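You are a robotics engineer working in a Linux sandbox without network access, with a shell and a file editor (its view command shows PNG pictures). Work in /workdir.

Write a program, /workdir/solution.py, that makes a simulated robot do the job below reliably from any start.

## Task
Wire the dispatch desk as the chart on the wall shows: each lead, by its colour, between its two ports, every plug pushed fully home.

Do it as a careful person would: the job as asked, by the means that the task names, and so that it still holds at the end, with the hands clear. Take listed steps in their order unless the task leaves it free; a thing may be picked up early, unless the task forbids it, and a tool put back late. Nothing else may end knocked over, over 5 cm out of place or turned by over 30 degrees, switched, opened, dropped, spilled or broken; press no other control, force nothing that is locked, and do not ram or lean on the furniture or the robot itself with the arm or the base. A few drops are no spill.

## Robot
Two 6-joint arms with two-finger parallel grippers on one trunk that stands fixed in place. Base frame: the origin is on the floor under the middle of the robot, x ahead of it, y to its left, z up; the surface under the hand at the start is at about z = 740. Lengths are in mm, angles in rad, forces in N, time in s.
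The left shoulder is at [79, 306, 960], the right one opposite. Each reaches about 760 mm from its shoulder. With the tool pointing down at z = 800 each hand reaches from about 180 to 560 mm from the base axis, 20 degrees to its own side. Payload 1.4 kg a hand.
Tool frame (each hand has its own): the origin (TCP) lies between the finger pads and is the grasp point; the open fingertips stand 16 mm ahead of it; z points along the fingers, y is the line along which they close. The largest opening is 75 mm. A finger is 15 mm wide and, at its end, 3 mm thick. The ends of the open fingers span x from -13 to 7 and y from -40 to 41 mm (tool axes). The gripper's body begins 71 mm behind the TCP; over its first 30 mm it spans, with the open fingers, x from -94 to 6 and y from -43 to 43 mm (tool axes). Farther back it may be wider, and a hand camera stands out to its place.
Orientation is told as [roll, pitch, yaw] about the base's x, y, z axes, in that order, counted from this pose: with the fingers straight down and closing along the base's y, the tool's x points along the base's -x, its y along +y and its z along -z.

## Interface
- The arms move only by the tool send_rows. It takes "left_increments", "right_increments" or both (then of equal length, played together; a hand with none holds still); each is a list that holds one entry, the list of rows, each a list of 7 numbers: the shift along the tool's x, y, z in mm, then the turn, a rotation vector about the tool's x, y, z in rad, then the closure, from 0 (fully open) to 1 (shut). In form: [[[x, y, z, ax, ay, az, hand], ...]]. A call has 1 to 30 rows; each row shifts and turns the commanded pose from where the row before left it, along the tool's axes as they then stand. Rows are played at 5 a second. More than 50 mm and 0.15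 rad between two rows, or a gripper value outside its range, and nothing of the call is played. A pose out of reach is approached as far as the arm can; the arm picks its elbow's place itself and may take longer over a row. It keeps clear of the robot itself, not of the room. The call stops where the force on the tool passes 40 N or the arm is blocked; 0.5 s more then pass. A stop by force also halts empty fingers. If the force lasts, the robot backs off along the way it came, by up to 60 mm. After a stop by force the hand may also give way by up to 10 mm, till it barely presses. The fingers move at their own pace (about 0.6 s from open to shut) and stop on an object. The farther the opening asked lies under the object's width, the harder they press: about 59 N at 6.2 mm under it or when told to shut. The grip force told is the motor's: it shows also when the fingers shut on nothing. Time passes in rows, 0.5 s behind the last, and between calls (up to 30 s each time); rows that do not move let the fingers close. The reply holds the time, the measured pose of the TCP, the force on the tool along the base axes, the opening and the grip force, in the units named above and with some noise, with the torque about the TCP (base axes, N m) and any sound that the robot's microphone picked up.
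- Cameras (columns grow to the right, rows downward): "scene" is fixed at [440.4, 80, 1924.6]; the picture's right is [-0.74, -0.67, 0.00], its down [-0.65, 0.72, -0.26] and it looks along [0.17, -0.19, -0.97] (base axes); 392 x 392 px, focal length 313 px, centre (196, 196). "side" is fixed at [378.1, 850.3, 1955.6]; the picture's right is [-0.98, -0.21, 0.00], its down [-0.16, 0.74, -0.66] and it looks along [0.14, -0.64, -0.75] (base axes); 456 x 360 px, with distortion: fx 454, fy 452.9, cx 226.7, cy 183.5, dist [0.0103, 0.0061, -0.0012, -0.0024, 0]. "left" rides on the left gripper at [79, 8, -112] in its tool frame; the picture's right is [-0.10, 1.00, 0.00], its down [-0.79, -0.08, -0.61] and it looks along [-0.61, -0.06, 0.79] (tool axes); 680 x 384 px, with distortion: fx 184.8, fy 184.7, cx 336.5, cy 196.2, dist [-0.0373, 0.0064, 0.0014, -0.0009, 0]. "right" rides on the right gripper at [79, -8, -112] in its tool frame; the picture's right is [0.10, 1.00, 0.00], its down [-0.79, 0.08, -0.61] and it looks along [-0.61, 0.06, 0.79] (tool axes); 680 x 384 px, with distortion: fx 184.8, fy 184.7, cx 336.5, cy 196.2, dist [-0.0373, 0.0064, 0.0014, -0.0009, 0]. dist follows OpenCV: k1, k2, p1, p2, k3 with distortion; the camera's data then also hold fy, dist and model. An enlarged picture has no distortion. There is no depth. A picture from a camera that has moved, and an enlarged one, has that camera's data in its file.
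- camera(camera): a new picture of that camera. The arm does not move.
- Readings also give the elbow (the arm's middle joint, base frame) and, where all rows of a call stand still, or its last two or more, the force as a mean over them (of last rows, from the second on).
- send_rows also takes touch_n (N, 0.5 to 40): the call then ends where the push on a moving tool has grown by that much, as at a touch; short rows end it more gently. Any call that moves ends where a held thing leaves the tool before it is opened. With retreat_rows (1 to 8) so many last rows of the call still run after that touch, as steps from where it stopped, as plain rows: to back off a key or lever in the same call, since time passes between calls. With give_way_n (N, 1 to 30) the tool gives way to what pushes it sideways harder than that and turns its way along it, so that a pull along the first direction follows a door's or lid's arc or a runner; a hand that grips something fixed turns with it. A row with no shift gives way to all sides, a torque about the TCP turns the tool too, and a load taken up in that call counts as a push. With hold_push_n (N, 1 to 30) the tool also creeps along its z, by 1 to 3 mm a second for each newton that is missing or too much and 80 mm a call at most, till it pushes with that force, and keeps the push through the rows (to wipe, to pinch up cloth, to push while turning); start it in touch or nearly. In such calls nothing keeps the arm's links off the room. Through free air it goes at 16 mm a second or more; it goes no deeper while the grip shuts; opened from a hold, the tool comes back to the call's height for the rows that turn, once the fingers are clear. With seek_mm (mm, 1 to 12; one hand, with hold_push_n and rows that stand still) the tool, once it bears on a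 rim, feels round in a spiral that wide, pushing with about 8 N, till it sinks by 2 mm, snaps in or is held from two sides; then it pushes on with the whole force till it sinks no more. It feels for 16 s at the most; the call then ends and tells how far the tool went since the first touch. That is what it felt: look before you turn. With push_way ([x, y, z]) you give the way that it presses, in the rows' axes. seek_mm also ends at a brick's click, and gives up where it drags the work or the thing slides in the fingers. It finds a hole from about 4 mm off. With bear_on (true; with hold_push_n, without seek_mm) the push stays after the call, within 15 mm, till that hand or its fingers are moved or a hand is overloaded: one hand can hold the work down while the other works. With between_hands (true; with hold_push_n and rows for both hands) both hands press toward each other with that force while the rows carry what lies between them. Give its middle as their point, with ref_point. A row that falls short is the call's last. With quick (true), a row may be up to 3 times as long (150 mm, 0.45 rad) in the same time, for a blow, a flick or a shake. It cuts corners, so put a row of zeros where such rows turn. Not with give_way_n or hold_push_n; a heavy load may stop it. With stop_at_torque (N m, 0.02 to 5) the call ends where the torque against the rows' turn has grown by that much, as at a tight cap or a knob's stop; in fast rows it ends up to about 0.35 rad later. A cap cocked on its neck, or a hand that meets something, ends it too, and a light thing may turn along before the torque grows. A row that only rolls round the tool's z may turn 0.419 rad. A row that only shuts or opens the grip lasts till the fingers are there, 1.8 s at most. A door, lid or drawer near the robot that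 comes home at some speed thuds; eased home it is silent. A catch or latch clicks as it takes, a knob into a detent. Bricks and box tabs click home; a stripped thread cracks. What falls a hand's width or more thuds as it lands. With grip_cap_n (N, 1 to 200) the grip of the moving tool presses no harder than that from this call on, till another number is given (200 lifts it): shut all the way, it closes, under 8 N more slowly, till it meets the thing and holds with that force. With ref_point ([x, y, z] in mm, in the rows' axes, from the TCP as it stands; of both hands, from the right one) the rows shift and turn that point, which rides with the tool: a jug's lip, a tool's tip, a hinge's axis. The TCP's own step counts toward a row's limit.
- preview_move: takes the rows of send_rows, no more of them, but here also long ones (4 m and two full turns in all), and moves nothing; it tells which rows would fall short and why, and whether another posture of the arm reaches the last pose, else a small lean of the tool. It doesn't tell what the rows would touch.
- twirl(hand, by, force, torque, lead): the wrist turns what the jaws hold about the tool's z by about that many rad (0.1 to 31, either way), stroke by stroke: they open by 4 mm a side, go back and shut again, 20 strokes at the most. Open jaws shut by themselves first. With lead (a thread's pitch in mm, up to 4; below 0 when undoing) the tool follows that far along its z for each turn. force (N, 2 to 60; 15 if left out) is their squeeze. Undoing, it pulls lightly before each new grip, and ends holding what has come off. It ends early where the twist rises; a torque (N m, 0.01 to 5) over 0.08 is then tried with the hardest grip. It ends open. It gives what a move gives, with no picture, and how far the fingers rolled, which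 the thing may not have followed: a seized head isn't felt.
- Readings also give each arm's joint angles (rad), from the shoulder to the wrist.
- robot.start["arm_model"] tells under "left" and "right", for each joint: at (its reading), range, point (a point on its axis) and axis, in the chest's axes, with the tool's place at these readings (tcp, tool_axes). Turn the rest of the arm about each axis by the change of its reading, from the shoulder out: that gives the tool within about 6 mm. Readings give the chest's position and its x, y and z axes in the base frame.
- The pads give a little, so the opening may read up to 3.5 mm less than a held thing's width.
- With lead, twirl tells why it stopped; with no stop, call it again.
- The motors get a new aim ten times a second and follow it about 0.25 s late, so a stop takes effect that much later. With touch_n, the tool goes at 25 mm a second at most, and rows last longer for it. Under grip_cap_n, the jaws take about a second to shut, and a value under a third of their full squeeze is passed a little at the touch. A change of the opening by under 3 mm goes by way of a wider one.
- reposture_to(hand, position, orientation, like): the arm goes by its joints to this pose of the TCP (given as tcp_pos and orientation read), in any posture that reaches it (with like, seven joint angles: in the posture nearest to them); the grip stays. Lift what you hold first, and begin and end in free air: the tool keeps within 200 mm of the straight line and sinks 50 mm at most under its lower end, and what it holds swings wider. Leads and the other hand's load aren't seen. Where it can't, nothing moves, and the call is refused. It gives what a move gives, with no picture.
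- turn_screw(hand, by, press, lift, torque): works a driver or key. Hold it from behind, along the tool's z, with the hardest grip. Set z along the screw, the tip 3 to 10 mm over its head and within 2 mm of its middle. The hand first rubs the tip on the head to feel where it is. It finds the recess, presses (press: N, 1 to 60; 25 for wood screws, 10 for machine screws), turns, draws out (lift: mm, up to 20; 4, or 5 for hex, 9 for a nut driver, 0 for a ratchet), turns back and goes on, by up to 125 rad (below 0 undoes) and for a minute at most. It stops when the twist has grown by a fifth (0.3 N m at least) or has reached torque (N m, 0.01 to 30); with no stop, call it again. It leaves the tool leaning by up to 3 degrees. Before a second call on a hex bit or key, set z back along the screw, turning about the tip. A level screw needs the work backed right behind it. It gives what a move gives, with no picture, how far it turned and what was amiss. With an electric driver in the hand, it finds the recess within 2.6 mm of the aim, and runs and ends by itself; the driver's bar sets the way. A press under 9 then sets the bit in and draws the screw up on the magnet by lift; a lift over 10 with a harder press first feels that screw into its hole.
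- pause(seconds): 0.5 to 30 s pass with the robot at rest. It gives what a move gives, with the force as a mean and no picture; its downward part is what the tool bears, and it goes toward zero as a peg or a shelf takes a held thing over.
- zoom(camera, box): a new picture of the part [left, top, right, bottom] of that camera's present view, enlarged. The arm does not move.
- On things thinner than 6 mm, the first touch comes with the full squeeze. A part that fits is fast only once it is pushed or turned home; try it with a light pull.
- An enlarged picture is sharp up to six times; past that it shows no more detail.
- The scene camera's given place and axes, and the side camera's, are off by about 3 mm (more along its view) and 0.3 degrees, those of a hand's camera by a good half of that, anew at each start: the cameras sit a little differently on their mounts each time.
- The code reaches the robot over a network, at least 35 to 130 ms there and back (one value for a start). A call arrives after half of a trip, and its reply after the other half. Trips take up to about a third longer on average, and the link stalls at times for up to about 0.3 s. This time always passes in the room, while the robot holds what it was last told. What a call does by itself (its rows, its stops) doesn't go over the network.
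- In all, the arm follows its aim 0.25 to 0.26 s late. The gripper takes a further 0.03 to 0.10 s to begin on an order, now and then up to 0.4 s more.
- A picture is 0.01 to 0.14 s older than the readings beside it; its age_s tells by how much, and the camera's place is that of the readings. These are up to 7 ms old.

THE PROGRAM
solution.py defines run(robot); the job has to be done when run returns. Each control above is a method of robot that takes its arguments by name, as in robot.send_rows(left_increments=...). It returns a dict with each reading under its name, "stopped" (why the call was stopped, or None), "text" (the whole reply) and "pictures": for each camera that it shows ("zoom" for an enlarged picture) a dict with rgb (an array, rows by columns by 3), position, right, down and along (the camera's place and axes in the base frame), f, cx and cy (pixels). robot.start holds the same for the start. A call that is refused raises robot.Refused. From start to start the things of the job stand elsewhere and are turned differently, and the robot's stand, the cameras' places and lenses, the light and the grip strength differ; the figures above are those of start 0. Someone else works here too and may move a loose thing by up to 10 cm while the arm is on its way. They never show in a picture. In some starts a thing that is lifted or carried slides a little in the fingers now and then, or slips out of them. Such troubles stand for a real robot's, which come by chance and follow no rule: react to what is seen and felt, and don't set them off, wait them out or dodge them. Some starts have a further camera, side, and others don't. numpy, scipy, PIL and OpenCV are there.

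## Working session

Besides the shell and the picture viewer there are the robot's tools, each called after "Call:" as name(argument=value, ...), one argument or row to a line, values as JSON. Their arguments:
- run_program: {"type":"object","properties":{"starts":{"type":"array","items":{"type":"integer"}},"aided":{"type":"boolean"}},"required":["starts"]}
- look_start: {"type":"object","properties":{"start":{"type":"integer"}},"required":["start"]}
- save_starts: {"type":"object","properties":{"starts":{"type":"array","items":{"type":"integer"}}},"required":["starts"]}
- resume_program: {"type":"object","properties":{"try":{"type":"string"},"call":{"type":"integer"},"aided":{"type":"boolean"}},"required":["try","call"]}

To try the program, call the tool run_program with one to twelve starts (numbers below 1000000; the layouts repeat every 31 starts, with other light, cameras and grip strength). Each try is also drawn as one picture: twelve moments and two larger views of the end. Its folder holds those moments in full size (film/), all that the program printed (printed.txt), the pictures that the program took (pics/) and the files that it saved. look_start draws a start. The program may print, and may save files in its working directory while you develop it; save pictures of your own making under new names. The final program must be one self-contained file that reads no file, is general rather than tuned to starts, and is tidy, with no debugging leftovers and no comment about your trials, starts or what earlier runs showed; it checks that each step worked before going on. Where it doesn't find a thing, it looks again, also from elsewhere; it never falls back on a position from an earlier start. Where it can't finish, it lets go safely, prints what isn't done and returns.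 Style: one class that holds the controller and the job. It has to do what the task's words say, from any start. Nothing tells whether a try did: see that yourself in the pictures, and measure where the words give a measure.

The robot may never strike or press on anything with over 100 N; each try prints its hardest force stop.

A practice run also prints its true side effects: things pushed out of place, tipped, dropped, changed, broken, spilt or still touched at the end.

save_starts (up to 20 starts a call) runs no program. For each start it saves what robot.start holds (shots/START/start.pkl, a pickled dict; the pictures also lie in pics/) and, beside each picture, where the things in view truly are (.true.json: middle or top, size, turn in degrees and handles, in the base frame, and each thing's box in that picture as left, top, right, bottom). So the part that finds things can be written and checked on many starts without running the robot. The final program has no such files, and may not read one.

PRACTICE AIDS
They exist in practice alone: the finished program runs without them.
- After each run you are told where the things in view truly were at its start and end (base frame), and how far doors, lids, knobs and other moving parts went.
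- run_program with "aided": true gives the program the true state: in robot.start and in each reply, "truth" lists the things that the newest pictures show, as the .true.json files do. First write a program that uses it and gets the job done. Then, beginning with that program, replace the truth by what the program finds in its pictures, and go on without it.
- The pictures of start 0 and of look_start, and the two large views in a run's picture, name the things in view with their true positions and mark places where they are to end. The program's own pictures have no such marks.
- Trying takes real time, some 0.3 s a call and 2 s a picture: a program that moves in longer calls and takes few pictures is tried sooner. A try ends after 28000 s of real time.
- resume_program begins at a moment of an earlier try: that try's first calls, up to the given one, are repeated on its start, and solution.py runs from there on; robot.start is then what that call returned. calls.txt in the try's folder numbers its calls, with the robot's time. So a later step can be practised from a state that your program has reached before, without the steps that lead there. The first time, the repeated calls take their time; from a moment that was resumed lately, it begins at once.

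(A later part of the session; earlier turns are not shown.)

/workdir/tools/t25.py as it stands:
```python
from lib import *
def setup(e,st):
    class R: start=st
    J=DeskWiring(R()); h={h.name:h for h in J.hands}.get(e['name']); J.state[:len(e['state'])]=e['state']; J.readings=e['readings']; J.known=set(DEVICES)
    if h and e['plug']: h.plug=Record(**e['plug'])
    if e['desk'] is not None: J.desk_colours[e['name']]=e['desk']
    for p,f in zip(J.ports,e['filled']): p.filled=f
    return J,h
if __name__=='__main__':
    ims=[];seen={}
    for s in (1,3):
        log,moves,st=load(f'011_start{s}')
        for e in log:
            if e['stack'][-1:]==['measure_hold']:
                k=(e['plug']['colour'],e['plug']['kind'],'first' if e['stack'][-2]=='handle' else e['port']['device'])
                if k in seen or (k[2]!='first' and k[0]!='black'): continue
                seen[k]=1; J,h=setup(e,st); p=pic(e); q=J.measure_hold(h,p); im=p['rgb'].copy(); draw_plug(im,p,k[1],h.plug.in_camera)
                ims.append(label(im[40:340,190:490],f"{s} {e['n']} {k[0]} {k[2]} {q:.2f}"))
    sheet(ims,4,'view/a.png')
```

```bash
cd /workdir && cat src/d_plugs.py
```

```text
# -------------------------------------------------------------------------------------- the plugs
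# A plug's frame lies in the middle of its shoulder, with x pointing out through its metal tip.

PLUGS = {"usb_a": Record(width=17.0, height=10.0, tip=(9.0, 12.0, 4.5)),
         "usb_c": Record(width=14.0, height=10.0, tip=(6.5, 8.3, 2.6)),
         "net": Record(width=14.0, height=12.0, tip=(13.0, 11.7, 8.0)),
         "barrel": Record(width=12.0, height=12.0, tip=(9.5, 5.5, 5.5))}
BODY, TAIL = 28.0, 38.0  # from the shoulder to the end of the body, and to the start of the cable
MAP_LEVEL = DESK + 5.5
DESK_COLOUR = np.array([0.93, 0.855, 0.735], np.float32)  # with a white plug as 1


def ramp(values, zero, one):
    return np.clip((values - zero) / (one - zero), 0, 1)


def desk_colour(rgb):
    """The colour of the bare desk in a picture that shows much of it."""
    pixels = rgb[::3, ::3].reshape(-1, 3).astype(np.float32) + 1
    tints = np.log(pixels[:, ::2] / pixels[:, 1:2])
    likely = pixels[:, 1] > 0.6 * np.percentile(pixels[:, 1], 85)
    middle = np.log(DESK_COLOUR[::2] / DESK_COLOUR[1]) - (0.0, 0.05)
    for radius in (0.25, 0.12, 0.08, 0.06):
        near = likely & (np.linalg.norm(tints - middle, axis=1) < radius)
        if near.sum() < 50:
            return None
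        middle = np.median(tints[near], axis=0)
    return np.median(pixels[near], axis=0)


def likeness(balanced, colour):
    """How much each pixel looks like a lead of this colour, from 0 to 1."""
    red, green, blue = np.moveaxis(balanced, -1, 0)
    if colour == "red":
        return ramp((red - np.maximum(green, blue)) / (red + 0.08), 0.3, 0.5)
    if colour == "green":
        return ramp((green - np.maximum(red, blue)) / (green + 0.08), 0.08, 0.28)
    if colour == "yellow":
        return (ramp((green - blue) / (green + 0.08), 0.33, 0.53)
                * ramp(red / (green + 0.01), 0.8, 1.0) * ramp(green / (red + 0.01), 0.5, 0.65))
    if colour == "white":
        return (ramp(np.abs(red - blue + 0.01) / (red + 0.05), 0.16, 0.08) * ramp(green, 0.35, 0.55)
                * ramp(np.abs(2 * green - red - blue) / (green + 0.05), 0.3, 0.2))
    return ramp(balanced.max(-1), 0.5, 0.26)


@lru_cache(maxsize=None)
def plug_parts(kind):
    """Points whose convex hulls are a plug's body, its strain relief, its tip and its cable's start."""
    def section(x, width, height, round_):
        angles = np.linspace(0, 2 * np.pi, 40, endpoint=False)
        outline = (np.column_stack([np.cos(angles), np.sin(angles)]) * (width / 2, height / 2)
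                   if round_ else box_outline(0, 0, width, height))
        return np.column_stack([np.full(len(outline), x), outline])

    plug, round_, edge = PLUGS[kind], kind == "barrel", 1.2
    body = []
    for angle in np.radians([0, 30, 60, 90]):
        along, inset = edge * (1 - np.cos(angle)), 2 * edge * (1 - np.sin(angle))
        body += [section(x, plug.width - inset, plug.height - inset, round_)
                 for x in (-along, along - BODY)]
    if not round_:
        ball = np.array([turn(UP * yaw) @ (np.cos(pitch), 0, np.sin(pitch))
                         for yaw in np.radians(range(0, 360, 30))
                         for pitch in np.radians(range(-90, 91, 30))])
        corners = np.vstack([section(x, plug.width - 2 * edge, plug.height - 2 * edge, False)
                             for x in (-edge, edge - BODY)])
        body = [corner + edge * ball for corner in corners]
    return (np.vstack(body),
            np.vstack([section(-BODY, 7.6, 7.6, True), section(-TAIL, 5.6, 5.6, True)]),
            np.vstack([section(x, *plug.tip[1:], round_) for x in (0, plug.tip[0] - 1)]),
            np.vstack([section(-TAIL, 4.5, 4.5, True), section(-TAIL - 14, 8, 8, True)]))


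def plug_outline(picture, kind, plug_in_camera, spacing=1.0):
    """Points of a plug on its outline as seen, with their outward normals in the picture."""
    parts = plug_parts(kind)
    flats = [project(picture, apply(plug_in_camera, part)).astype(np.float32) for part in parts]
    hulls = [cv2.convexHull(pixels, returnPoints=False)[:, 0] for pixels in flats]
    scale = picture["f"] / max(plug_in_camera[2, 3], 30.0)
    hiding = (0, 1, 3) if inverse(plug_in_camera)[0, 3] < 0 else (0, 1, 2, 3)
    places, normals = [], []
    for index in (0, 1):
        ring = np.r_[hulls[index], hulls[index][0]]
        sides = np.diff(flats[index][ring], axis=0)
        lengths = np.linalg.norm(sides, axis=1) + 1e-6
        run = np.r_[0, np.cumsum(lengths)]
        at = np.arange(0, run[-1], max(spacing * scale, run[-1] / 200))
        side = np.searchsorted(run, at, "right") - 1
        points = np.column_stack([np.interp(at, run, values) for values in parts[index][ring].T])
        free = [all(cv2.pointPolygonTest(flats[other][hulls[other]], tuple(pixel), True) < -0.2 * scale
                    for other in hiding if other != index)
                for pixel in project(picture, apply(plug_in_camera, points))]
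        places.append(points[free])
        normals.append((sides[side, ::-1] * (1, -1) / lengths[side, None])[free])
    return np.vstack(places), np.vstack(normals), scale


def prepared(picture, camera, colour, desk):
    """What the plug finders need of a picture, for one colour."""
    balanced = blur(picture["rgb"].astype(np.float32), 0.6) * (DESK_COLOUR / desk)
    return Record(picture=picture, camera=camera, balanced=balanced, like=likeness(balanced, colour))


def seen_at(view, image, points):
    """One of a view's images at a two-dimensional array of points; zero where they are out of sight."""
    local = apply(inverse(view.camera), points)
    pixels = project(view.picture, local)
    values = sample(image, pixels)
    values[~in_picture(view.picture, pixels) | (local[..., 2] < 40)] = 0
    return values


def grid(*ranges):
    """All shifts within (reach, step) along x, y and z."""
    return corners(*[np.arange(-int(reach / step), int(reach / step) + 1) * step for reach, step in ranges])


def search_plug(view, kind, guesses, shifts, count=1):
    """Tries each guess of a plug's pose with all shifts; returns the best as (score, pose).

    The score tells how much more the colour shows within the outline than around it.
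    """
    results = []
    for guess in guesses:
        local = inverse(view.camera) @ guess
        places, normals, scale = plug_outline(view.picture, kind, local, 2.0)
        pixels = project(view.picture, apply(local, places) + (shifts @ view.camera[:3, :3])[:, None])
        scores = np.mean([sample(view.like, pixels - step * normals)
                          - sample(view.like, pixels + step * normals)
                          for step in (max(0.7 * scale, 1.2), max(1.8 * scale, 2.0))], axis=(0, 2))
        results.append((scores.max(), shifted(guess, shifts[scores.argmax()])))
    return sorted(results, key=lambda result: -result[0])[:count]


def outline_edges(view, kind, plug, reach):
    """Finds the edges within `reach` mm of a plug's outline."""
    local = inverse(view.camera) @ plug
    places, normals, scale = plug_outline(view.picture, kind, local)
    pixels = project(view.picture, apply(local, places))
    step = max(0.5, 0.08 * scale)
    gap, span = int(round(max(1.5, 0.45 * scale) / step)), int(max(2.0, reach * scale) / step)
    across = np.arange(-span - gap, span + gap + 1) * step
    lines = [pixels[:, None] + across[:, None] * normals[:, None]
             + part * scale * (normals[:, ::-1] * (1, -1))[:, None] for part in (-0.3, 0, 0.3)]
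    shades = np.mean([sample(view.balanced, line) for line in lines], axis=0)
    likes = np.mean([sample(view.like, line) for line in lines], axis=0)
    dim, light = np.sqrt(shades + 0.02) * 1.5, shades ** 2
    strength, slope = (np.linalg.norm(ndimage.gaussian_filter1d(values, 1.3, axis=1, order=1), axis=2)[:, gap:-gap]
                       for values in (dim, light))
    border = likes[:, :-2 * gap] * (1.25 - likes[:, 2 * gap:])
    rows, best = np.arange(len(places)), (strength * border)[:, 1:-1].argmax(1) + 1
    for _ in range(3):
        best = np.clip(best + np.argmax([slope[rows, best + k] for k in (-1, 0, 1)], axis=0) - 1,
                       1, 2 * span - 1)
    offset = best - span + np.clip(peak_offset(*[slope[rows, best + k] for k in (-1, 0, 1)]), -1, 1)
    contrast = np.linalg.norm(dim[rows, best] - dim[rows, best + 2 * gap], axis=1) + 1e-6
    doubt = np.hypot(0.3, 0.08 * scale) * (1 + 0.05 / contrast) / np.sqrt(border[rows, best] + 1e-3)
    wanted = in_picture(view.picture, pixels, 3)
    good = wanted & (border[rows, best] > 0.14) & (contrast > 0.05)
    return Record(places=places[good], normals=normals[good], doubt=doubt[good], wanted=places[wanted],
                  pixels=(pixels + normals * (offset * step)[:, None])[good])


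def fit_plug(view, kind, prior, deviations):
    """Fits a plug's pose to its edges; `deviations` bound it around `prior`, in the plug's axes.

    A colour may seem to swell or shrink the plug a little. The fit's quality is the share of
    the outline that lies on edges, the front end counting more.
    """
    def placed(x):
        return prior @ middle @ pose(turn(x[3:6]), x[:3]) @ inverse(middle)

    def misfit(x):
        seen = project(view.picture, apply(inverse(view.camera) @ placed(x), edges.places))
        return (((seen - edges.pixels) * edges.normals).sum(1) + x[6]) / edges.doubt

    middle, twist, deviations = pose(None, (-BODY / 2, 0, 0)), np.zeros(7), np.r_[deviations, 0.6]
    for reach in (2.0, 1.2, 0.7):
        edges = outline_edges(view, kind, placed(twist), reach)
        if len(edges.places) < 12:
            return Record(kind=kind, pose=prior, quality=0.0)
        twist = solve(lambda x: np.r_[misfit(x), x / deviations], twist, deviations / 500, 5, len(edges.places))[0]
    agreed = edges.places[np.abs(misfit(twist)) < 2.5]
    front = (agreed[:, 0] > -2).sum() / max((edges.wanted[:, 0] > -2).sum(), 3)
    return Record(kind=kind, pose=placed(twist),
                  quality=0.75 * len(agreed) / len(edges.wanted) + 0.25 * front
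                  - 0.004 * np.sum((twist / deviations) ** 2))


def turned(middle, yaw, pitch=0.0, roll=0.0):
    """The pose of a plug by the middle of its body; a pitch above zero dips the tip."""
    return pose(about("z", yaw) @ about("y", pitch) @ about("x", roll), middle) @ pose(None, (BODY / 2, 0, 0))


def lying(kind, place, yaw, pitch=0.0, roll=0.0):
    """The pose of a plug that rests on the desk with the middle of its body over a place."""
    plug = turned((*place[:2], DESK), yaw, pitch, roll)
    return shifted(plug, UP * (DESK - apply(plug, np.vstack(plug_parts(kind)[:3]))[:, 2].min()))


def middle_of(plug):
    return apply(plug, (-BODY / 2, 0, 0))


def attitude(plug):
    """A plug's yaw, pitch and roll in degrees; both ways up count as the same."""
    yaw, pitch, roll = Rotation.from_matrix(plug[:3, :3]).as_euler("ZYX", degrees=True)
    return yaw, pitch, wrap(2 * roll) / 2


def desk_points(low, high):
    """A millimetre grid at the height of a lying plug's middle, indexed by x and y."""
    x, y = np.meshgrid(np.arange(low[0], high[0]), np.arange(low[1], high[1]), indexing="ij")
    return np.stack([x, y, np.full(x.shape, MAP_LEVEL)], -1)


def cast(camera, points):
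    """The desk points that lie behind these points, as a camera sees them."""
    rays = points - camera[:3, 3]
    return camera[:3, 3] + rays * (MAP_LEVEL - camera[2, 3]) / rays[:, 2:]


def outline_score(view, kind, plug):
    return search_plug(view, kind, [plug], np.zeros((1, 3)))[0][0]


def fit_lying(view, kind, guesses, shifts, count=3):
    """The best fit of a lying plug near some guesses; its merit is 1 where all of it shows."""
    rays = np.array([[(-TAIL - run * np.cos(bend), run * np.sin(bend), -1) for run in (3, 7, 11, 15)]
                     for bend in np.linspace(-0.5, 0.5, 9)])
    best = Record(kind=kind, pose=guesses[0], merit=0.0)
    for score, guess in search_plug(view, kind, guesses, shifts, count):
        if score > 0.25:
            fit = fit_plug(view, kind, guess, spread([6, 6, 2], [6, 3, 10]))
            level = turned(middle_of(fit.pose), *attitude(fit.pose)[:2])
            fit.merit = (0.45 * outline_score(view, kind, fit.pose) + 0.35 * fit.quality
                         + 0.2 * seen_at(view, view.like, apply(level, rays)).mean(1).max())
            best = max(best, fit, key=lambda each: each.merit)
    return best


def fit_tilted(view, level_fit):
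    """The better of a level fit and the best fit of that plug tipped or rolled."""
    if not 0 < level_fit.merit < 0.96:
        return level_fit
    kind, middle = level_fit.kind, middle_of(level_fit.pose)
    rolls = (0,) if kind == "barrel" else (0, 22, -22, 45, -45, 68, -68, 90)
    guesses = [lying(kind, middle, heading(level_fit.pose) + yaw, pitch, roll)
               for yaw, pitch, roll in product((-6, 0, 6), (-8, 0, 9, 18), rolls)]
    fit = fit_lying(view, kind, guesses, grid((14, 1.0), (14, 1.0), (0, 1)), 6)
    return fit if fit.merit > level_fit.merit + 0.04 else level_fit


def find_lying(view, kind, points, allowed):
    """The plugs of a view's colour that lie on the allowed part of a grid of desk points."""
    thick = blur(seen_at(view, view.like, points) * allowed, 3.5)
    blobs = blur(thick, 2) - blur(thick, 12)
    peaks = np.argwhere((blobs == ndimage.maximum_filter(blobs, 17)) & (blobs > 0.2) & (thick > 0.52))
    fits = [fit_lying(view, kind, [lying(kind, points[tuple(peak)], yaw) for yaw in range(0, 360, 12)],
                      grid((10, 1.25), (10, 1.25), (0, 1)))
            for peak in sorted(peaks, key=lambda at: -blobs[tuple(at)])[:6]]
    return [fit for fit in fits if fit.merit > 0.58]


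@lru_cache(maxsize=None)
def body_rim(kind):
    """Points round the section of a plug's body, with their outward normals."""
    plug = PLUGS[kind]
    radius = plug.width / 2 if kind == "barrel" else 1.2
    angles = np.linspace(0, 2 * np.pi, 64, endpoint=False)
    ways = np.column_stack([0 * angles, np.cos(angles) * plug.width, np.sin(angles) * plug.height]) / 2
    ways /= np.maximum(np.abs(np.cos(angles)), np.abs(np.sin(angles)))[:, None]
    reach = np.array([0, plug.width / 2 - radius, plug.height / 2 - radius])
    core = np.clip(ways, -reach, reach)
    normals = (ways - core) / np.linalg.norm(ways - core, axis=1, keepdims=True)
    return core + radius * normals, normals


def rim_scores(view, plug, places, normals, shifts):
    """For each shift of a plug, in its own axes, how well these rim points lie on edges of its colour."""
    def beside(image, way):
        return [seen_at(view, image, apply(plug, places + side * way + shifts[:, None])) for side in (-1, 1)]

    across, along = (np.linalg.norm(np.subtract(*beside(view.shades, 0.3 * way)), axis=2)
                     for way in (normals, np.cross(normals, (1, 0, 0))))
    inside, outside = beside(view.like, 0.7 * normals)
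    return np.mean((across - along) / (across + along + 0.15) * (0.6 + 0.4 * inside) + 0.4 * (inside - outside), 1)


def rear_faces(view, kind, prior):
    """The likeliest poses of a held plug's rear face, at different heights, each with its score."""
    places, normals = body_rim(kind)
    beside_cable, shifts = np.abs(places[:, 1]) > 3, grid((6, 3), (1.5, 0.3), (9, 0.3))
    rolls = np.array([0] if kind == "barrel" else [0, 6, -6, 12, -12])
    faces = [prior @ pose(about("x", roll), (0.8 - BODY, 0, 0)) for roll in rolls]
    scores = (np.array([rim_scores(view, face, places[beside_cable], normals[beside_cable], shifts) for face in faces])
              - np.linalg.norm(shifts[:, :2] / (50, 20), axis=1) - np.abs(rolls[:, None]) / 150)
    found = []
    for _ in range(4):
        face, shift = np.unravel_index(scores.argmax(), scores.shape)
        found.append((scores.max(), faces[face] @ pose(None, shifts[shift])))
        scores[:, np.abs(shifts[:, 2] - shifts[shift, 2]) < 1.7] = -1
    return found


def fit_held(view, kind, prior):
    """Finds a plug between the fingers: its place by its rear face, its pitch by its front edge."""
    (places, normals), size, length = body_rim(kind), PLUGS[kind], BODY - 1.6
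    view.shades = np.log(blur(view.balanced, view.picture["f"] / 1000) + 0.05)
    top = (normals[:, 2] > 0.7) & (np.abs(places[:, 1]) < size.width / 2 - 1.8)
    shifts, fits = grid((0, 1), (0.6, 0.3), (13, 0.15)), []
    beyond = corners(0, range(-3, 4), np.arange(1, 6) + size.height / 2) + shifts[:, None]
    for rear, face in rear_faces(view, kind, prior):
        eye, ahead = apply(inverse(face), view.camera[:3, 3]), face @ pose(None, (length, 0, 0))
        top_shown = shifts[:, 2] - length * (eye[2] - size.height / 2) / eye[0]
        front = (rim_scores(view, ahead, places[top], normals[top], shifts) - 0.25 * (top_shown < 1.5) - (top_shown < -1)
                 - 0.3 * seen_at(view, view.like, apply(ahead, beyond)).mean(1))
        slid = (inverse(prior) @ face)[2, 3] + shifts[:, 2] / 3
        scores = front + rear - np.linalg.norm(shifts / (1, 10, 45), axis=1) - np.abs(slid) / 25
        _, left, up = shifts[scores.argmax()] / length
        fits.append(Record(pose=face @ pose(turn((0, -up, left))) @ pose(None, (BODY - 0.8, 0, 0)),
                           score=scores.max(), rear=rear, front=front[scores.argmax()]))
    return max(fits, key=lambda fit: fit.score)


def find_fingertip(view, tip):
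    """How well a fingertip stands out, and how far from its place it is seen, in a view in the tool's frame."""
    backs, mirror = np.arange(1.5, 13, 1.5)[:, None], (1, np.sign(tip[1]), 1)
    places = np.vstack([(0, 1.3, 0) + backs * (0, 0.165, -1), (0, -1.5, 0) + backs * (-1, 0, -0.1),
                        corners(0, np.linspace(-0.6, 0.8, 6), 0)])
    normals = np.repeat([(0, 1, 0), (0, -1, 0), (1, 0, 0.3)], (8, 8, 6), axis=0)
    shifts, shade = grid((7, 0.2), (6, 0.2), (0, 1)), np.log(view.balanced.max(-1) + 0.05)
    scores = np.mean([np.tanh(np.subtract(*(seen_at(view, shade, tip + (places + way * normals) * mirror + shifts[:, None])
                                            for way in (step, -step)))) for step in (0.35, 0.9)], axis=(0, 2))
    return scores.max(), shifts[scores.argmax()]


def find_cable(like, points):
    """Places along the thin lines in a map of one colour, with the lines' directions in degrees."""
    xx, xy, yy = (ndimage.gaussian_filter(like, 2.5, order) for order in ((2, 0), (1, 1), (0, 2)))
    ridge = np.hypot(xx - yy, 2 * xy) - xx - yy
    on = (ridge > 0.08) & (ridge > 0.93 * ndimage.maximum_filter(ridge, 5)) & (blur(like, 4) < 0.57)
    return points[on], np.degrees(np.arctan2(2 * xy, xx - yy)[on] / 2)


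def same_plug(one, other):
    along, across = np.abs(about("z", -heading(one)) @ (middle_of(other) - middle_of(one)))[:2]
    return along < 24 and across < 9


def grasp_on(height, yaw, lean, at):
    """The tool's pose on a plug: fingertips level with its underside, `at` mm behind the shoulder."""
    tool = leaning((0, 0, 0), yaw, lean)
    tips = apply(tool, FINGERTIP)
    touch = np.average(tips, axis=0, weights=np.exp(-tips[:, 2] / 5))
    return shifted(tool, (-at - touch[0], 0, -height / 2 - tips[:, 2].min()))
```

```bash
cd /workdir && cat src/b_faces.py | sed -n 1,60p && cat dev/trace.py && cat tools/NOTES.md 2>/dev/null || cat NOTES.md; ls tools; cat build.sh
```

```text
# ----------------------------------------------------------------------------- the devices' fronts
# A device's frame lies on the desk under the middle of its front, with x pointing into the device.
# A port is (label, distance to the right of the middle, kind of plug). Greys are those of the
# front, its lettering and its vents.

DEVICES = {
    "printer": Record(size=(180, 125, 136), level=40.0, vents=14, vent_from=-47.0,
                      greys=(222, 35, 150), ports=(("USB", -31.0, "usb_c"), ("24 V", 29.0, "barrel"))),
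    "power": Record(size=(110, 140, 78), level=40.0, vents=16, vent_from=-52.5,
                    greys=(118, 210, 78), ports=(("24 V", -46.0, "barrel"), ("12 V", -1.0, "barrel"),
                                                 ("NET", 44.0, "net"))),
    "computer": Record(size=(150, 180, 72), level=40.0, vents=0, vent_from=0.0,
                       greys=(50, 210, 50), ports=(("NET", -65.5, "net"), ("12 V", -22.5, "barrel"),
                                                   ("USB 1", 20.5, "usb_a"), ("USB 2", 63.5, "usb_a"))),
    "scale": Record(size=(160, 126, 79), level=40.0, vents=14, vent_from=-45.0,
                    greys=(85, 210, 55), ports=(("USB", -1.0, "usb_c"),)),
}
HOLES = {"usb_a": (13.3, 5.5), "usb_c": (9.6, 3.6), "net": (12.8, 9.0), "barrel": (6.5, 6.5)}
LABEL_WIDTHS = {"USB": 27.3, "24 V": 27.7, "12 V": 27.3, "NET": 27.2, "USB 1": 33.9, "USB 2": 33.7}
LABEL_RISE, VENT_DROP, VENT_PITCH = 17.8, 27.0, 7.0
GLYPHS = {  # the advance and the outlines of each letter, in hundredths of the type size
    " ": (27.8,),
    "U": (72.2, "66,67 53,67 53,21 47,12 41,9 30,10 24,16 22,24 22,67 9,67 9,19 12,11 18,4 33,-1 "
                "45,0 56,4 62,10 67,23"),
    "S": (66.7, "20,66 13,62 8,56 7,47 9,40 18,33 43,26 48,21 48,16 44,11 38,9 24,10 15,18 5,17 "
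                "5,13 12,4 20,1 38,-1 49,2 54,5 60,12 61,22 58,29 49,36 24,43 21,46 20,51 25,57 "
                "36,58 43,55 47,50 58,51 58,56 53,63 46,66 32,68"),
    "B": (72.2, "6,67 6,0 44,0 52,2 59,6 64,16 64,25 59,31 52,36 60,44 61,53 58,60 53,64 45,67",
          "19,30 46,29 51,24 51,17 48,12 42,10 19,10", "19,56 41,56 46,53 47,46 45,42 40,40 19,40"),
    "N": (72.2, "5,68 5,0 17,0 17,51 46,0 63,0 63,68 51,68 51,17 22,68"),
    "E": (66.7, "5,68 5,0 61,0 61,10 19,10 19,29 56,29 56,40 19,40 19,58 59,58 59,68"),
    "T": (61.1, "1,68 1,57 23,57 23,0 37,0 37,57 59,57 59,68"),
    "V": (66.7, "-1,67 24,0 38,0 62,67 48,67 31,14 14,67"),
    "1": (55.6, "23,67 7,56 7,46 23,55 23,9 6,9 6,0 52,0 52,9 37,9 37,67"),
    "2": (55.6, "14,65 6,58 4,49 16,48 20,56 29,58 34,54 36,47 31,40 7,16 3,9 3,0 50,0 50,10 "
                "19,10 23,16 47,39 50,49 47,59 41,65 34,68 21,68"),
    "4": (55.6, "31,67 2,25 2,14 32,14 32,0 45,0 45,14 54,14 54,23 45,23 45,67", "32,53 32,23 12,23"),
}
SHEET = (-110.0, 85.0, 220, 100)  # left, top, width and height of a front's drawing


def label_outlines(text):
    """For each letter of a label its outlines in mm, the label being centred on the origin."""
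    letters, pen = [], 0.0
    for letter in text:
        advance, *outlines = GLYPHS[letter]
        if outlines:
            letters.append([np.array([point.split(",") for point in outline.split()], float)
                            + (pen, -33.5) for outline in outlines])
        pen += advance
    left, right = letters[0][0][:, 0].min(), letters[-1][0][:, 0].max()
    size = LABEL_WIDTHS[text] / (right - left)
    return [[(outline - ((left + right) / 2, 0)) * size for outline in letter] for letter in letters]


def box_outline(x, z, width, height):
    return np.array([[-1, -1], [1, -1], [1, 1], [-1, 1]]) * (width / 2, height / 2) + (x, z)



import pickle, time, traceback, copy
np.set_printoptions(precision=1,suppress=True,linewidth=200)
CAP=900
def extra(st): return [l for l in st['text'].split('\n') if not l.startswith(('left_','right_','t:','chest','left joints','right joints','stops so far'))]
def show(T): return np.r_[T[:3,3],np.degrees(turn_vector(T[:3,:3]))]
class Enough(BaseException): pass
class Proxy:
    def __init__(s,r,start=None,n=0): s.r=r; s.start=start or r.start; s.Refused=r.Refused; s.n=n; s.truth=r.start.get('truth'); s.t0=r.start['t']; s.dead=False
    def __getattr__(s,k):
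        def call(**kw):
            if s.dead: raise Enough()
            s.n+=1; out=getattr(s.r,k)(**kw); s.truth=out.get('truth',s.truth); s.dead=out.get('t',0)>s.t0+CAP
            return out
        return call
class Traced(DeskWiring):
    def __init__(s,robot):
        super().__init__(Proxy(robot)); s.open()
    def open(s): s.f=open('trace.txt','w'); s.log=[]; s.moves=[]; s.stack=[]; s.snaps={}; s.truths={}
    def snap(s): s.snaps[s.robot.n]=copy.deepcopy({k:v for k,v in vars(s).items() if k not in('robot','f','log','moves','stack','snaps','truths','desk','readings')})
    def say(s,*a): print(f"[{s.robot.n} {s.readings['t']:.0f}]"+' '*len(s.stack),*a,file=s.f,flush=True)
    def true_plug(s,h,colour=None,dev=None):
        colour=colour or h.plug.colour
        T=[t for t in s.robot.truth or [] if t['name']==colour+' plug']
        if not T: return ''
        t=min(T,key=lambda t:np.linalg.norm(t['centre']-s.tool(h)[:3,3]))
        return f"TRUE {t['centre']} yaw {wrap(t['yaw']+90)} tilt {t['tilt']} "+' '.join(f"dev {d['centre'][:2]} {wrap(d['yaw']+90)}" for d in s.robot.truth if d['name'].split()[-1]==dev and 'yaw' in d)
    def enlarged(s,name,pixel,factor):
        p=super().enlarged(name,pixel,factor); h={h.name:h for h in s.hands}.get(name)
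        s.log.append(dict(n=s.robot.n,name=name,stack=list(s.stack),picture={k:v for k,v in p.items() if k!='rgb'},png=cv2.imencode('.png',p['rgb'])[1].tobytes(),truth=s.robot.truth,state=s.state.copy(),doubt=np.float32(s.doubt),
            camera=s.camera(h) if h else None,tool=s.tool(h) if h else None,plug=dict(vars(h.plug)) if h and h.plug else None,readings={k:v for k,v in s.readings.items() if k not in('pictures','truth','arm_model')},desk=s.desk_colours.get(name),
            port=dict(vars(s.port)) if getattr(s,'port',None) else None,guess=getattr(s,'guess',None),filled=[p.filled for p in s.ports]))
        return p
    def play(s,h,postures):
        ok=super().play(h,postures); e=extra(s.readings)
        s.moves.append((s.robot.n,h.name,list(s.stack),joint_angles(h.arm,h.aim),s.read_angles(h),s.readings[h.name+'_wrist_force'],len(postures),s.readings[h.name+'_opening'])); s.truths[s.robot.n]=s.robot.truth
        if e: s.say('!',e)
        return ok
def hook(name,before=None,after=None):
    if not hasattr(DeskWiring,name): return
    def f(s,*a,**k):
        if name=='step': s.snap()
        if before: s.say(name,*before(s,*a))
        s.stack.append(name); t=time.process_time()
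        try: r=getattr(DeskWiring,name)(s,*a,**k)
        except Exception as e:
            if not getattr(e,'said',0): s.say('SETBACK',e); e.said=1
            raise
        finally: s.stack.pop()
        if after: s.say(name,'->',*after(s,r,*a),f'cpu {time.process_time()-t:.1f}' if time.process_time()-t>1 else '')
        return r
    setattr(Traced,name,f)
def _h(s,g):
    s.port=p=g.port; s.guess=g.plug; return (p.colour,p.device,g.way,g.gap,'CROWDED'*int(g.crowded),round(g.cost),middle_of(g.plug)[:2].round(),round(heading(g.plug)))
def _i(s,p): s.port=p; return (p.colour,p.device)
brief=lambda r:','.join(f"({f.kind} {middle_of(f.pose)[0]:.0f} {middle_of(f.pose)[1]:.0f} {heading(f.pose):.0f} m{f.merit:.2f})" for f in r)
force=lambda s,h:s.readings[h.name+'_wrist_force']
heldtip=lambda s,h: show(leaning((0,0,0),0,LEAN)@s.held(h))
hook('handle',_h)
hook('tug',lambda s,c,e:(c,e))
hook('tug_goal',None,lambda s,r,h,t,sp,*a:(h.name,sp,r[:3,3]))
hook('inspect',_i,lambda s,r,p:(p.filled,))
hook("discover",None,lambda s,r,*a:(r,))
hook("look_at_fingers",None,lambda s,r,h:(h.fingers_seen,s.state[h.mount][:3]))
hook("track",None,lambda s,r,*a:(r,))
hook('find_devices',None,lambda s,r:[s.state[p].round(1) for n,p in s.devices.items()])
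hook('survey',None,lambda s,r:(s.state[s.scene],s.desk.edge,round(s.desk.front)))
hook('register',lambda s:[s.state[p].round(1) for n,p in s.devices.items()],lambda s,r:[s.state[p].round(1) for n,p in s.devices.items()])
hook('search_from_above',None,lambda s,r,c:(c,brief(r),))
hook('search_by_hand',None,lambda s,r,c:(c,brief(r),))
hook('next_grasp',None,lambda s,r,p:(len(p),))
hook('look_at_lying',None,lambda s,r,h,c,*a:(r.kind,round(r.merit,2),apply(r.pose,((PLUGS[r.kind].tip[0]-38)/2,0,0)),np.round(attitude(r.pose)),s.true_plug(h,c)))
hook('grip',None,lambda s,r,h,o:(round(o,1),r,'z',round(apply(s.tool(h),FINGERTIP)[:,2].min()-DESK,1),force(s,h)))
hook('measure_hold',None,lambda s,r,h,*a:(round(r,2),heldtip(s,h)))
hook('look_at_port',None,lambda s,r,h,p,*a:(bool(r),s.tip(h,p) if h.plug else '',s.state[s.devices[p.device]],s.true_plug(h,p.colour,p.device)))
hook('aim',None,lambda s,r,h,p,o:(o,s.tip(h,p),force(s,h),s.true_plug(h)))
hook('feed',None,lambda s,r,h,p,o:(s.tip(h,p),force(s,h),s.true_plug(h,None,p.device)))
hook('press',None,lambda s,r,h,p,F,*a:(f'F {F:.1f}',s.tip(h,p),show(inverse(s.port_pose(p))@s.tool(h)@s.held(h))[3:],force(s,h),s.true_plug(h,None,p.device)))
hook('push_home',None,lambda s,r,*a:(r,))
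hook('back_out',None,lambda s,r,*a:(r,))
hook('resting_place',None,lambda s,r,*a:(middle_of(r).round(),np.round(attitude(r))))
for n in ('step','take','bring','lay_down','let_go','travel','steer'): hook(n)
hook('descend',None,lambda s,r,*a:(round(r,1),))
def go(J):
    try: J.run()
    except Enough: print('time cap')
    except Exception: J.say(traceback.format_exc()); print(traceback.format_exc()[-400:])
    finally:
        pickle.dump((J.log,J.moves,dict(J.robot.start)),open('log.pkl','wb')); pickle.dump(J.snaps,open('snaps.pkl','wb')); pickle.dump(J.truths,open('truths.pkl','wb'))
def resumed(robot,run,n):
    J=Traced.__new__(Traced); vars(J).update(pickle.load(open(f'/workdir/runs/{run}/snaps.pkl','rb'))[n])
    J.robot=Proxy(robot,pickle.load(open(f'/workdir/runs/{run}/log.pkl','rb'))[2],n); J.readings=robot.start; J.desk=None; J.open()
    return J
def run(robot): go(Traced(robot))
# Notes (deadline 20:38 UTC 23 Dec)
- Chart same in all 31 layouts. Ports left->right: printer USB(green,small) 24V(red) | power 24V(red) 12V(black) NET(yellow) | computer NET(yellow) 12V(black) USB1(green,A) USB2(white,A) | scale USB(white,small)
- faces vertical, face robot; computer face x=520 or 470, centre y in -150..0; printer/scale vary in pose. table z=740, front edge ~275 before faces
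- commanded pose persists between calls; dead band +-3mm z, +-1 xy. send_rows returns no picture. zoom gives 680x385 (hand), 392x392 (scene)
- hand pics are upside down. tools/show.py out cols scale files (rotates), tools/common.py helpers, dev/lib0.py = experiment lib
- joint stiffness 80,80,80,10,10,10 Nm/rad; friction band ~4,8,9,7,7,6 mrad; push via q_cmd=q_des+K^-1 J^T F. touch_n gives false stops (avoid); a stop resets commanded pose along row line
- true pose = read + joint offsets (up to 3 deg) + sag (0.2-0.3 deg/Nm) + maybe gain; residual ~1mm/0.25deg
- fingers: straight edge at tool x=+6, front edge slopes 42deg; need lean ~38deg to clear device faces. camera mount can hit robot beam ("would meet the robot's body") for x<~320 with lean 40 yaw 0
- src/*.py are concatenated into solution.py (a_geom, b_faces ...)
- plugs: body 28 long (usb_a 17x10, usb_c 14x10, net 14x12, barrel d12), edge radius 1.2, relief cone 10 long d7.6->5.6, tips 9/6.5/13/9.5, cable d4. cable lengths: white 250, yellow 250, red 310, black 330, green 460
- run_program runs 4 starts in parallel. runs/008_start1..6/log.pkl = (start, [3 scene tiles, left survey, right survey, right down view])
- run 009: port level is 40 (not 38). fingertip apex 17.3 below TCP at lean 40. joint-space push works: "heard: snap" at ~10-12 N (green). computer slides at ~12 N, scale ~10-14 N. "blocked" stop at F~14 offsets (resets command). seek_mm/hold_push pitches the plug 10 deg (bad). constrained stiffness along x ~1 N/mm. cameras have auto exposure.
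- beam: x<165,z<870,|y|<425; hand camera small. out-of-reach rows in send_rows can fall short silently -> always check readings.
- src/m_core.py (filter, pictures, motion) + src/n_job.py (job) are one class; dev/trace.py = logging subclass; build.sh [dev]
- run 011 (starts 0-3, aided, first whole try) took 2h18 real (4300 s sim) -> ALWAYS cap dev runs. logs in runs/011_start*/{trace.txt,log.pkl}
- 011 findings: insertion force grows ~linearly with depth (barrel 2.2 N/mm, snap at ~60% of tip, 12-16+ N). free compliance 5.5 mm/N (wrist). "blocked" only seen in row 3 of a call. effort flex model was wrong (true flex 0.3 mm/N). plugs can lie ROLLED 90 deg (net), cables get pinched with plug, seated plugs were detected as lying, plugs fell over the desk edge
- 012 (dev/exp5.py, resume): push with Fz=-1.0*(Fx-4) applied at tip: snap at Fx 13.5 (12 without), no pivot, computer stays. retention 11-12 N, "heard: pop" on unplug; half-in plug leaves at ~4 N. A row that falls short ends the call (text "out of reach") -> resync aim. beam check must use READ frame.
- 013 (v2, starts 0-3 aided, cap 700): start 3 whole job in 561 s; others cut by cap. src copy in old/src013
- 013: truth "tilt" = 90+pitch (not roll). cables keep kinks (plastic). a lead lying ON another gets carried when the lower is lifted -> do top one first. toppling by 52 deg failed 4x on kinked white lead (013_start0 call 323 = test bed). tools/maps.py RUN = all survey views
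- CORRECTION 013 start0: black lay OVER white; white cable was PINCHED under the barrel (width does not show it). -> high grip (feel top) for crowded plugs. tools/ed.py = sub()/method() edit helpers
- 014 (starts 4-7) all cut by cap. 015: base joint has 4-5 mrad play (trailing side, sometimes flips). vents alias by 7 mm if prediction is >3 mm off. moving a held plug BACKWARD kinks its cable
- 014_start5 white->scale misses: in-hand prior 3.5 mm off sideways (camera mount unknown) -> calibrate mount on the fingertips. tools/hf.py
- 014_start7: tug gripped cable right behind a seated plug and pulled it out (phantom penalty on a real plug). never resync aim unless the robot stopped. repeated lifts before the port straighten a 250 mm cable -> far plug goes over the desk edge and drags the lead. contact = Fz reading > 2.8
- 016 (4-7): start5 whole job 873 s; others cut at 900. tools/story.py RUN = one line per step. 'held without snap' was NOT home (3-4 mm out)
common.py
cond.py
desc.py
desc2.py
ed.py
fake.py
held.py
hf.py
hover.py
hv.py
lib.py
maps.py
marks.py
mkheld.py
mkheld011.py
mont.py
mv.py
pics.py
show.py
story.py
summ.py
t1.py
t10.py
t11.py
t12.py
t13.py
t14.py
t15.py
t16.py
t17.py
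t18.py
t2.py
t20.py
t21.py
t22.py
t23.py
t24.py
t25.py
t26.py
t27.py
t28.py
t29.py
t3.py
t30.py
t31.py
t32.py
t33.py
t34.py
t35.py
t36.py
t37.py
t38.py
t39.py
t4.py
t40.py
t41.py
t42.py
t43.py
t44.py
t45.py
t5.py
t6.py
t7.py
t8.py
t9.py
#!/bin/bash
cd /workdir
if [ "$1" = dev ]; then cat src/*.py dev/trace.py $2 > solution.py; else cat src/*.py > solution.py; printf '\n\ndef run(robot):\n    DeskWiring(robot).run()\n' >> solution.py; fi
python -m py_compile solution.py
```

```bash
cd /workdir && python tools/story.py 016_start4 016_start5 016_start6 016_start7
```

```text
016_start4
28/88 find_devices -> 512.2 17:
31/88 yellow power R 40 0 19 0 10 0 372 -19 91: h.97 d0.6 w13.2 m1.8.. m2.1. OK
71/140 yellow computer L 46 0 19 0 10 6 362 -244 -95: h.96 d-1.5 w13.2 m1.9.. m1.9. OK
114/200 black power R 40 0 23 0 10 139 460 47 90: h.82 d-3.3 w10.3 m1.4.. m1.5... OK
171/275 black computer R -20 0 7 0 10 136 456 -292 -103: h.91 d-1 w10.6 LAY 372 -237 746 -60 0 0  d1.2
196/314 black computer L 46 0 19 0 10 32 362 -271 -97: h.89 d-1.4 w10.6 m1.6.. m0.3 OK
232/369 white scale R 0 0 14 0 10 115 401 -179 -88: h.94 d-0.5 w13 LAY 383 -203 745 -60 0 0  d-1.2
257/412 white scale R 0 0 14 0 10 115 384 -207 -87: h.99 d-0.4 w13 LAY 383 -322 745 -80 0 0  d-1.4
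282/453 white scale R 40 0 19 0 10 0 385 -323 -83: h.96 d0.5 w12.7 m1.8.. m1.3 OK
316/502 white computer R 40 0 19 0 6 CR 55 385 -81 118: h.61(p13 r0) h.93(p19 r2) d-0.8 d0.4 w15.8 m1.4.. m1.1 MISS HELD
373/577 red printer R 20 0 23 -14 6 CR 371 442 -64 81: h.99(p23 r5) h.99(p24 r-2) d-2.8 d0.8 w10.6 LAY 415 35 746 40 0 0  d-3.5
410/632 red printer L 20 0 14 0 10 115 417 45 66: h.99 d-1.2 w10.6 LAY 393 86 746 40 0 0  d-0.1
436/676 red printer L 20 0 14 0 10 115 392 89 67: h.99 d-0.6 w10.6 LAY 383 137 746 40 0 0  d-0.9
461/717 red printer L 40 0 19 0 10 0 379 139 44: h.98 d-0.2 w10.6 m1.7.. m2.0. OK
501/769 red power L 20 0 23 0 6 CR 149 387 -131 -83: h d-1.9 d0 w10.6 LAY 383 -50 746 -80 0 0  d-2.1
534/822 red power L 40 0 19 0 10 0 383 -52 -57: h.98 d-1.2 w10.6 m1.8.. m1.9. OK
574/876 green printer L 0 0 14 0 10 115 357 195 82: h.99 d-1 w13.2 LAY 404 205 745 60 0 0 
016_start5
30/95 find_devices -> 439.9 23:
33/95 yellow power R 40 0 19 0 10 0 321 40 91: h.97 d0.2 w13.1 m1.9.. m2.1. OK
74/149 yellow computer L 40 0 19 0 10 1 290 -170 -102: f? h.98 d-0.4 w13.1 m2.0.. m2.1.. OK
123/213 green printer R 40 0 23 0 10 134 398 143 89: h.98 d-2.1 w13 LAY 366 197 745 60 0 0  d-2
153/260 green printer L 40 0 19 0 6 6 366 194 64: f? h.99 d-2.6 w12.8 m2.1.. m2.1. OK
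194/316 green computer L 40 0 19 0 6 CR 104 372 -182 -75: h.98 d-1.7 d0.9 w15.7 m2.2.. m1.9. MISS m1.9.. m1.9... MISS m1.9.. m1.9. OK
321/462 black power R 40 0 19 0 10 0 353 80 91: h.79 d-0.3 w10.6 m1.3.. m1.1 OK
356/514 black computer L 40 0 19 0 10 0 356 -235 -85: h.91 d0.7 w10.6 m1.6.. m0.4 OK
391/565 red printer R 20 0 14 0 10 115 284 56 83: h.98 d0.7 w10.6 LAY 365 130 746 40 0 0  d-2.3
418/609 red printer L 40 0 19 0 10 1 364 130 41: h.99 d-0.9 w10.6 m1.6.. m1.8 OK
455/658 red power L 40 0 23 0 6 36 264 -71 -100: h.94 d5.1 w10.6 m2.. m1.9. OK
494/712 white scale R 0 0 14 0 10 115 242 -213 -94: h.99 d-0.2 w13 LAY 321 -244 745 -60 0 0  d-1.9
518/753 white scale R 40 0 19 0 10 0 316 -239 -61: h.98 d-0.2 w12.8 m1.6.. m1.9.. OK
566/814 white computer R 40 0 19 0 10 0 251 -77 116: h.89(p16 r1) h.88 d0.5 w15.8 m1.7.. m2.1. OK
016_start6
29/91 find_devices -> 440.4 16:
32/91 green printer R 40 0 19 0 10 8 397 35 93: h.98 d-3.5 w12.6 m1.8.. m1.8... OK
93/170 black power R 20 0 7 0 6 CR 172 328 3 103: h.76(p19 r-0) h.68 d-1.6 d5.5 w0 !!the fingers did not close on the blac
120/211 green computer R 40 0 19 0 10 0 402 -265 -75: h.99 d-1 w15.6 m2.1.. m1.6. OK
159/262 red printer R 20 0 19 0 6 CR 144 327 94 96: h.71(p18 r-2) h.63 d-1.5 d7 w0 !!the fingers did not close on the red 
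185/303 black computer R 40 0 19 0 10 0 354 -366 -90: h.87 d0.1 w10.5 m1.5.. m0.5. OK BYHAND
236/386 tug black 393 -155 745.: d0.2 w2.7
253/412 black power R 20 0 7 0 6 CR 171 307 17 73: h.75 d-0 d0.6 w10.5 LAY 362 0 746 80 0 0  d-1.4
283/460 black power R 40 0 19 0 10 0 358 1 52: h.87 d0.5 w10.2 m1.1.. m0.9. MISS m0.7.. m0.9 OK
341/532 yellow power R 40 0 19 0 10 0 284 17 112: h.96 d0.8 w13.2 m2.. m2.0. OK
381/587 yellow computer L 40 0 19 0 10 0 309 -234 -92: h.93 d-1.5 w13.2 m2.1.. m2.1 OK
418/641 red printer R 40 0 19 0 10 2 303 92 103: h.98 d0.1 w10.2 m1.8.. m1.8. OK
457/697 red power R 20 0 23 0 6 CR 155 373 -173 -75: h.81(p17 r-2) h.81 d1.1 d-0.1 w10.2 LAY 307 -102 746 -60 0 0  ! ['heard: pop'] d2.4
491/750 inspect green printer:.
493/754 inspect red printer:.
495/756 inspect black power:.
497/759 inspect yellow power:.
500/770 inspect yellow computer:.
502/773 inspect black computer:.
504/775 inspect green computer:.
510/781 green computer R 40 0 19 0 10 0 380 -70 20: h.82 d-0.4 w15.9 m1.6.. m1.5. MISS m1.6.. m1.3.. MISS m1.7.. m1.2.. MISS LAY 373 -68 745 20 0 0 
016_start7
28/88 find_devices -> 484.2 26:
31/88 yellow power R 40 0 19 0 10 0 334 94 91: h.98 d-1.7 w13 m1.8.. m2.0. OK
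73/146 yellow computer L 40 0 19 0 10 0 310 -116 -100: h.99 d-0.1 w13 m2.0.. m2.1.. OK
120/208 black power R 40 0 19 0 10 0 369 154 89: h.84 d-2.1 w10.4 m1.4.. m1.3... MISS m1.2.. m1.3. OK
202/312 black computer L 40 0 19 0 10 0 351 -162 -77: h.91 d-0.9 w10.4 m1.2.. m0.5.. OK
254/381 green printer L 0 0 14 0 10 115 381 230 95: h.87 d-2 w13 LAY 357 276 745 60 0 0  d-2.6
280/424 green printer L 40 0 19 0 10 0 351 287 68: h.98 d-1.8 w12.7 m2.1.. m1.8.. LAY 357 293 745 60 0 0  d1 !!the green plug did not go into the pr
327/494 green printer L 40 0 19 0 10 0 351 307 45: h.95 d-1.6 w12.7 m2.1.. m2.2 OK
361/543 green computer L 40 0 19 0 10 0 395 -111 -71: h h d-0.6 w15.6 m2.1.. m1.9... OK
419/618 white scale L 20 0 14 0 10 115 251 -138 -90: h.95 h.96 d1 w13 LAY 356 -165 745 -40 0 0  d-1.2
447/666 white scale R 40 0 19 0 10 0 352 -153 -43: h.98 d-0.5 w12.7 m1.7.. m1.4 OK
481/715 white computer R 40 0 19 0 6 7 262 -28 120: h.84(p19 r3) h.81 d-0.7 w15.6 m1.6.. m2.1 OK
518/772 red printer L 0 0 14 0 10 115 264 228 93: h.9 d-0.8 w10.4 LAY 323 260 746 60 0 0  d-0.5
542/813 red printer L 40 0 19 0 10 0 317 271 61: h.99 d-1.5 w10.1 m1.5.. m1.8. OK
582/867 red power L 40 0 19 0 10 0 282 -4 -101: h.96 h.97 d0.5 w10.4 m1.9. LAY 301 5 746 -120 0 0 
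```

```bash
cd /workdir && cat tools/lib.py tools/mv.py tools/t45.py tools/cond.py tools/ed.py
```

```text
from common import *
import time,os
for f in sorted(glob.glob('/workdir/src/*.py')): pass
exec(''.join(open(f).read() for f in sorted(glob.glob('/workdir/src/*.py'))))
def draw_plug(im,p,kind,G,col=(255,0,255),k=1):
    pl,n,sc=plug_outline(p,kind,G)
    for u in project(p,apply(G,pl)): cv2.circle(im,tuple(np.int32(np.round(((u+.5)*k-.5)*16))),12,col,-1,cv2.LINE_AA,4)
    u=project(p,apply(G,[PLUGS[kind].tip[0],0,0])); cv2.drawMarker(im,tuple(np.int32((u+.5)*k)),col,cv2.MARKER_CROSS,8)
def load(run):
    log,moves,st=pickle.load(open(f'/workdir/runs/{run}/log.pkl','rb')); return log,moves,st
def pic(e):
    p=dict(e['picture']); p['rgb']=cv2.imdecode(np.frombuffer(e['png'],np.uint8),1); return p
def true_plug(e,colour,near):
    T=[t for t in e['truth'] or [] if t['name']==colour+' plug']
    return min(T,key=lambda t:np.linalg.norm(t['centre']-near)) if T else None
def sheet(ims,cols,out,scale=1.0):
    h=max(i.shape[0] for i in ims); w=max(i.shape[1] for i in ims); rows=-(-len(ims)//cols)
    M=np.zeros((rows*h,cols*w,3),np.uint8)
    for k,i in enumerate(ims): M[k//cols*h:k//cols*h+i.shape[0],k%cols*w:k%cols*w+i.shape[1]]=i
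    if scale!=1: M=cv2.resize(M,None,fx=scale,fy=scale,interpolation=cv2.INTER_AREA)
    cv2.imwrite(out,M[:,:,::-1])
def label(im,t,flip=True):
    im=np.ascontiguousarray(im[::-1,::-1] if flip else im)
    cv2.putText(im,t,(4,16),0,0.5,(0,0,0),3); cv2.putText(im,t,(4,16),0,0.5,(0,255,255),1); return im
# moves between calls: mv.py RUN a b
from t25 import *
np.set_printoptions(precision=1,suppress=True,linewidth=200)
log,moves,st=load(sys.argv[1]); a,b=map(int,sys.argv[2:4])
for n,hn,stack,qa,q,F,k,op in moves:
    if a<=n<=b:
        e=[e for e in log if e['n']<=n][-1]; J,_=setup(e,st); h=J.hands[hn=='right']
        tr=lambda q: nudged(arm_chain(h.arm,q+joint_errors(h.arm,q,J.state[h.errors]))[0],J.state[h.slack])
        T,A=tr(q),tr(qa); low=lambda T:apply(T,FINGERTIP)[:,2].min()-DESK
        print(n,hn[0],'/'.join(stack[-2:]),k,T[:3,3],f"tip {low(T):.1f} aim {low(A):.1f}",(A-T)[:2,3],np.int32((qa-q)*1000),np.array(F),op)
from t25 import *
W,H=260,200; rows=[]
for run,hn in [a.split(':') for a in sys.argv[1:]]:
    log,moves,st=load(run); prev=None; ims=[np.full((H,W,3),255,np.uint8) for _ in range(6)]
    for im in ims:
        for k in range(-30,31,10): cv2.line(im,(W//2+4*k,0),(W//2+4*k,H),(200,200,200)); cv2.line(im,(0,H//2-4*k),(W,H//2-4*k),(200,200,200))
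    for n,name,stack,qa,q,F,k,op in moves:
        if name!=hn: continue
        if 'aim' in stack:
            for j in range(6): cv2.circle(ims[j],(int(W/2+4000*(qa-prev)[j]),int(H/2-4000*(q-prev)[j])),1,(255,0,0) if k<=2 else (0,0,255),-1)
        prev=q
    rows+=[label(im,f'{run[-1]}{hn[0]} j{j}',False) for j,im in enumerate(ims)]
sheet(rows,6,'view/a.png')
import sys,re
L=open(f'runs/{sys.argv[1]}/trace.txt').read().split('\n'); a,b=map(int,sys.argv[2:4]); pat=sys.argv[4] if len(sys.argv)>4 else 'handle|SETBACK|!|push_home|resting|measure_hold ->'
for l in L:
    m=re.match(r'\[(\d+) ',l)
    if m and a<=int(m[1])<=b and re.search(pat,l): print(re.sub(r'\.0\b','',re.sub(r' +',' ',l))[:170])
import re
def sub(path,old,new):
    s=open(path).read(); assert s.count(old)==1,(path,old[:60],s.count(old)); open(path,'w').write(s.replace(old,new))
def method(path,name,new,indent='    '):
    s=open(path).read(); m=re.search(rf'^{indent}def {name}\(.*?(?=^{indent}(def |# ----|@)|\Z)',s,re.S|re.M); assert m,name
    tail=re.search(r'\n*\Z',m.group(0)).group(0)
    open(path,'w').write(s[:m.start()]+(new.strip('\n')+tail if new else '')+s[m.end():])
M,N,D='src/m_core.py','src/n_job.py','src/d_plugs.py'
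```

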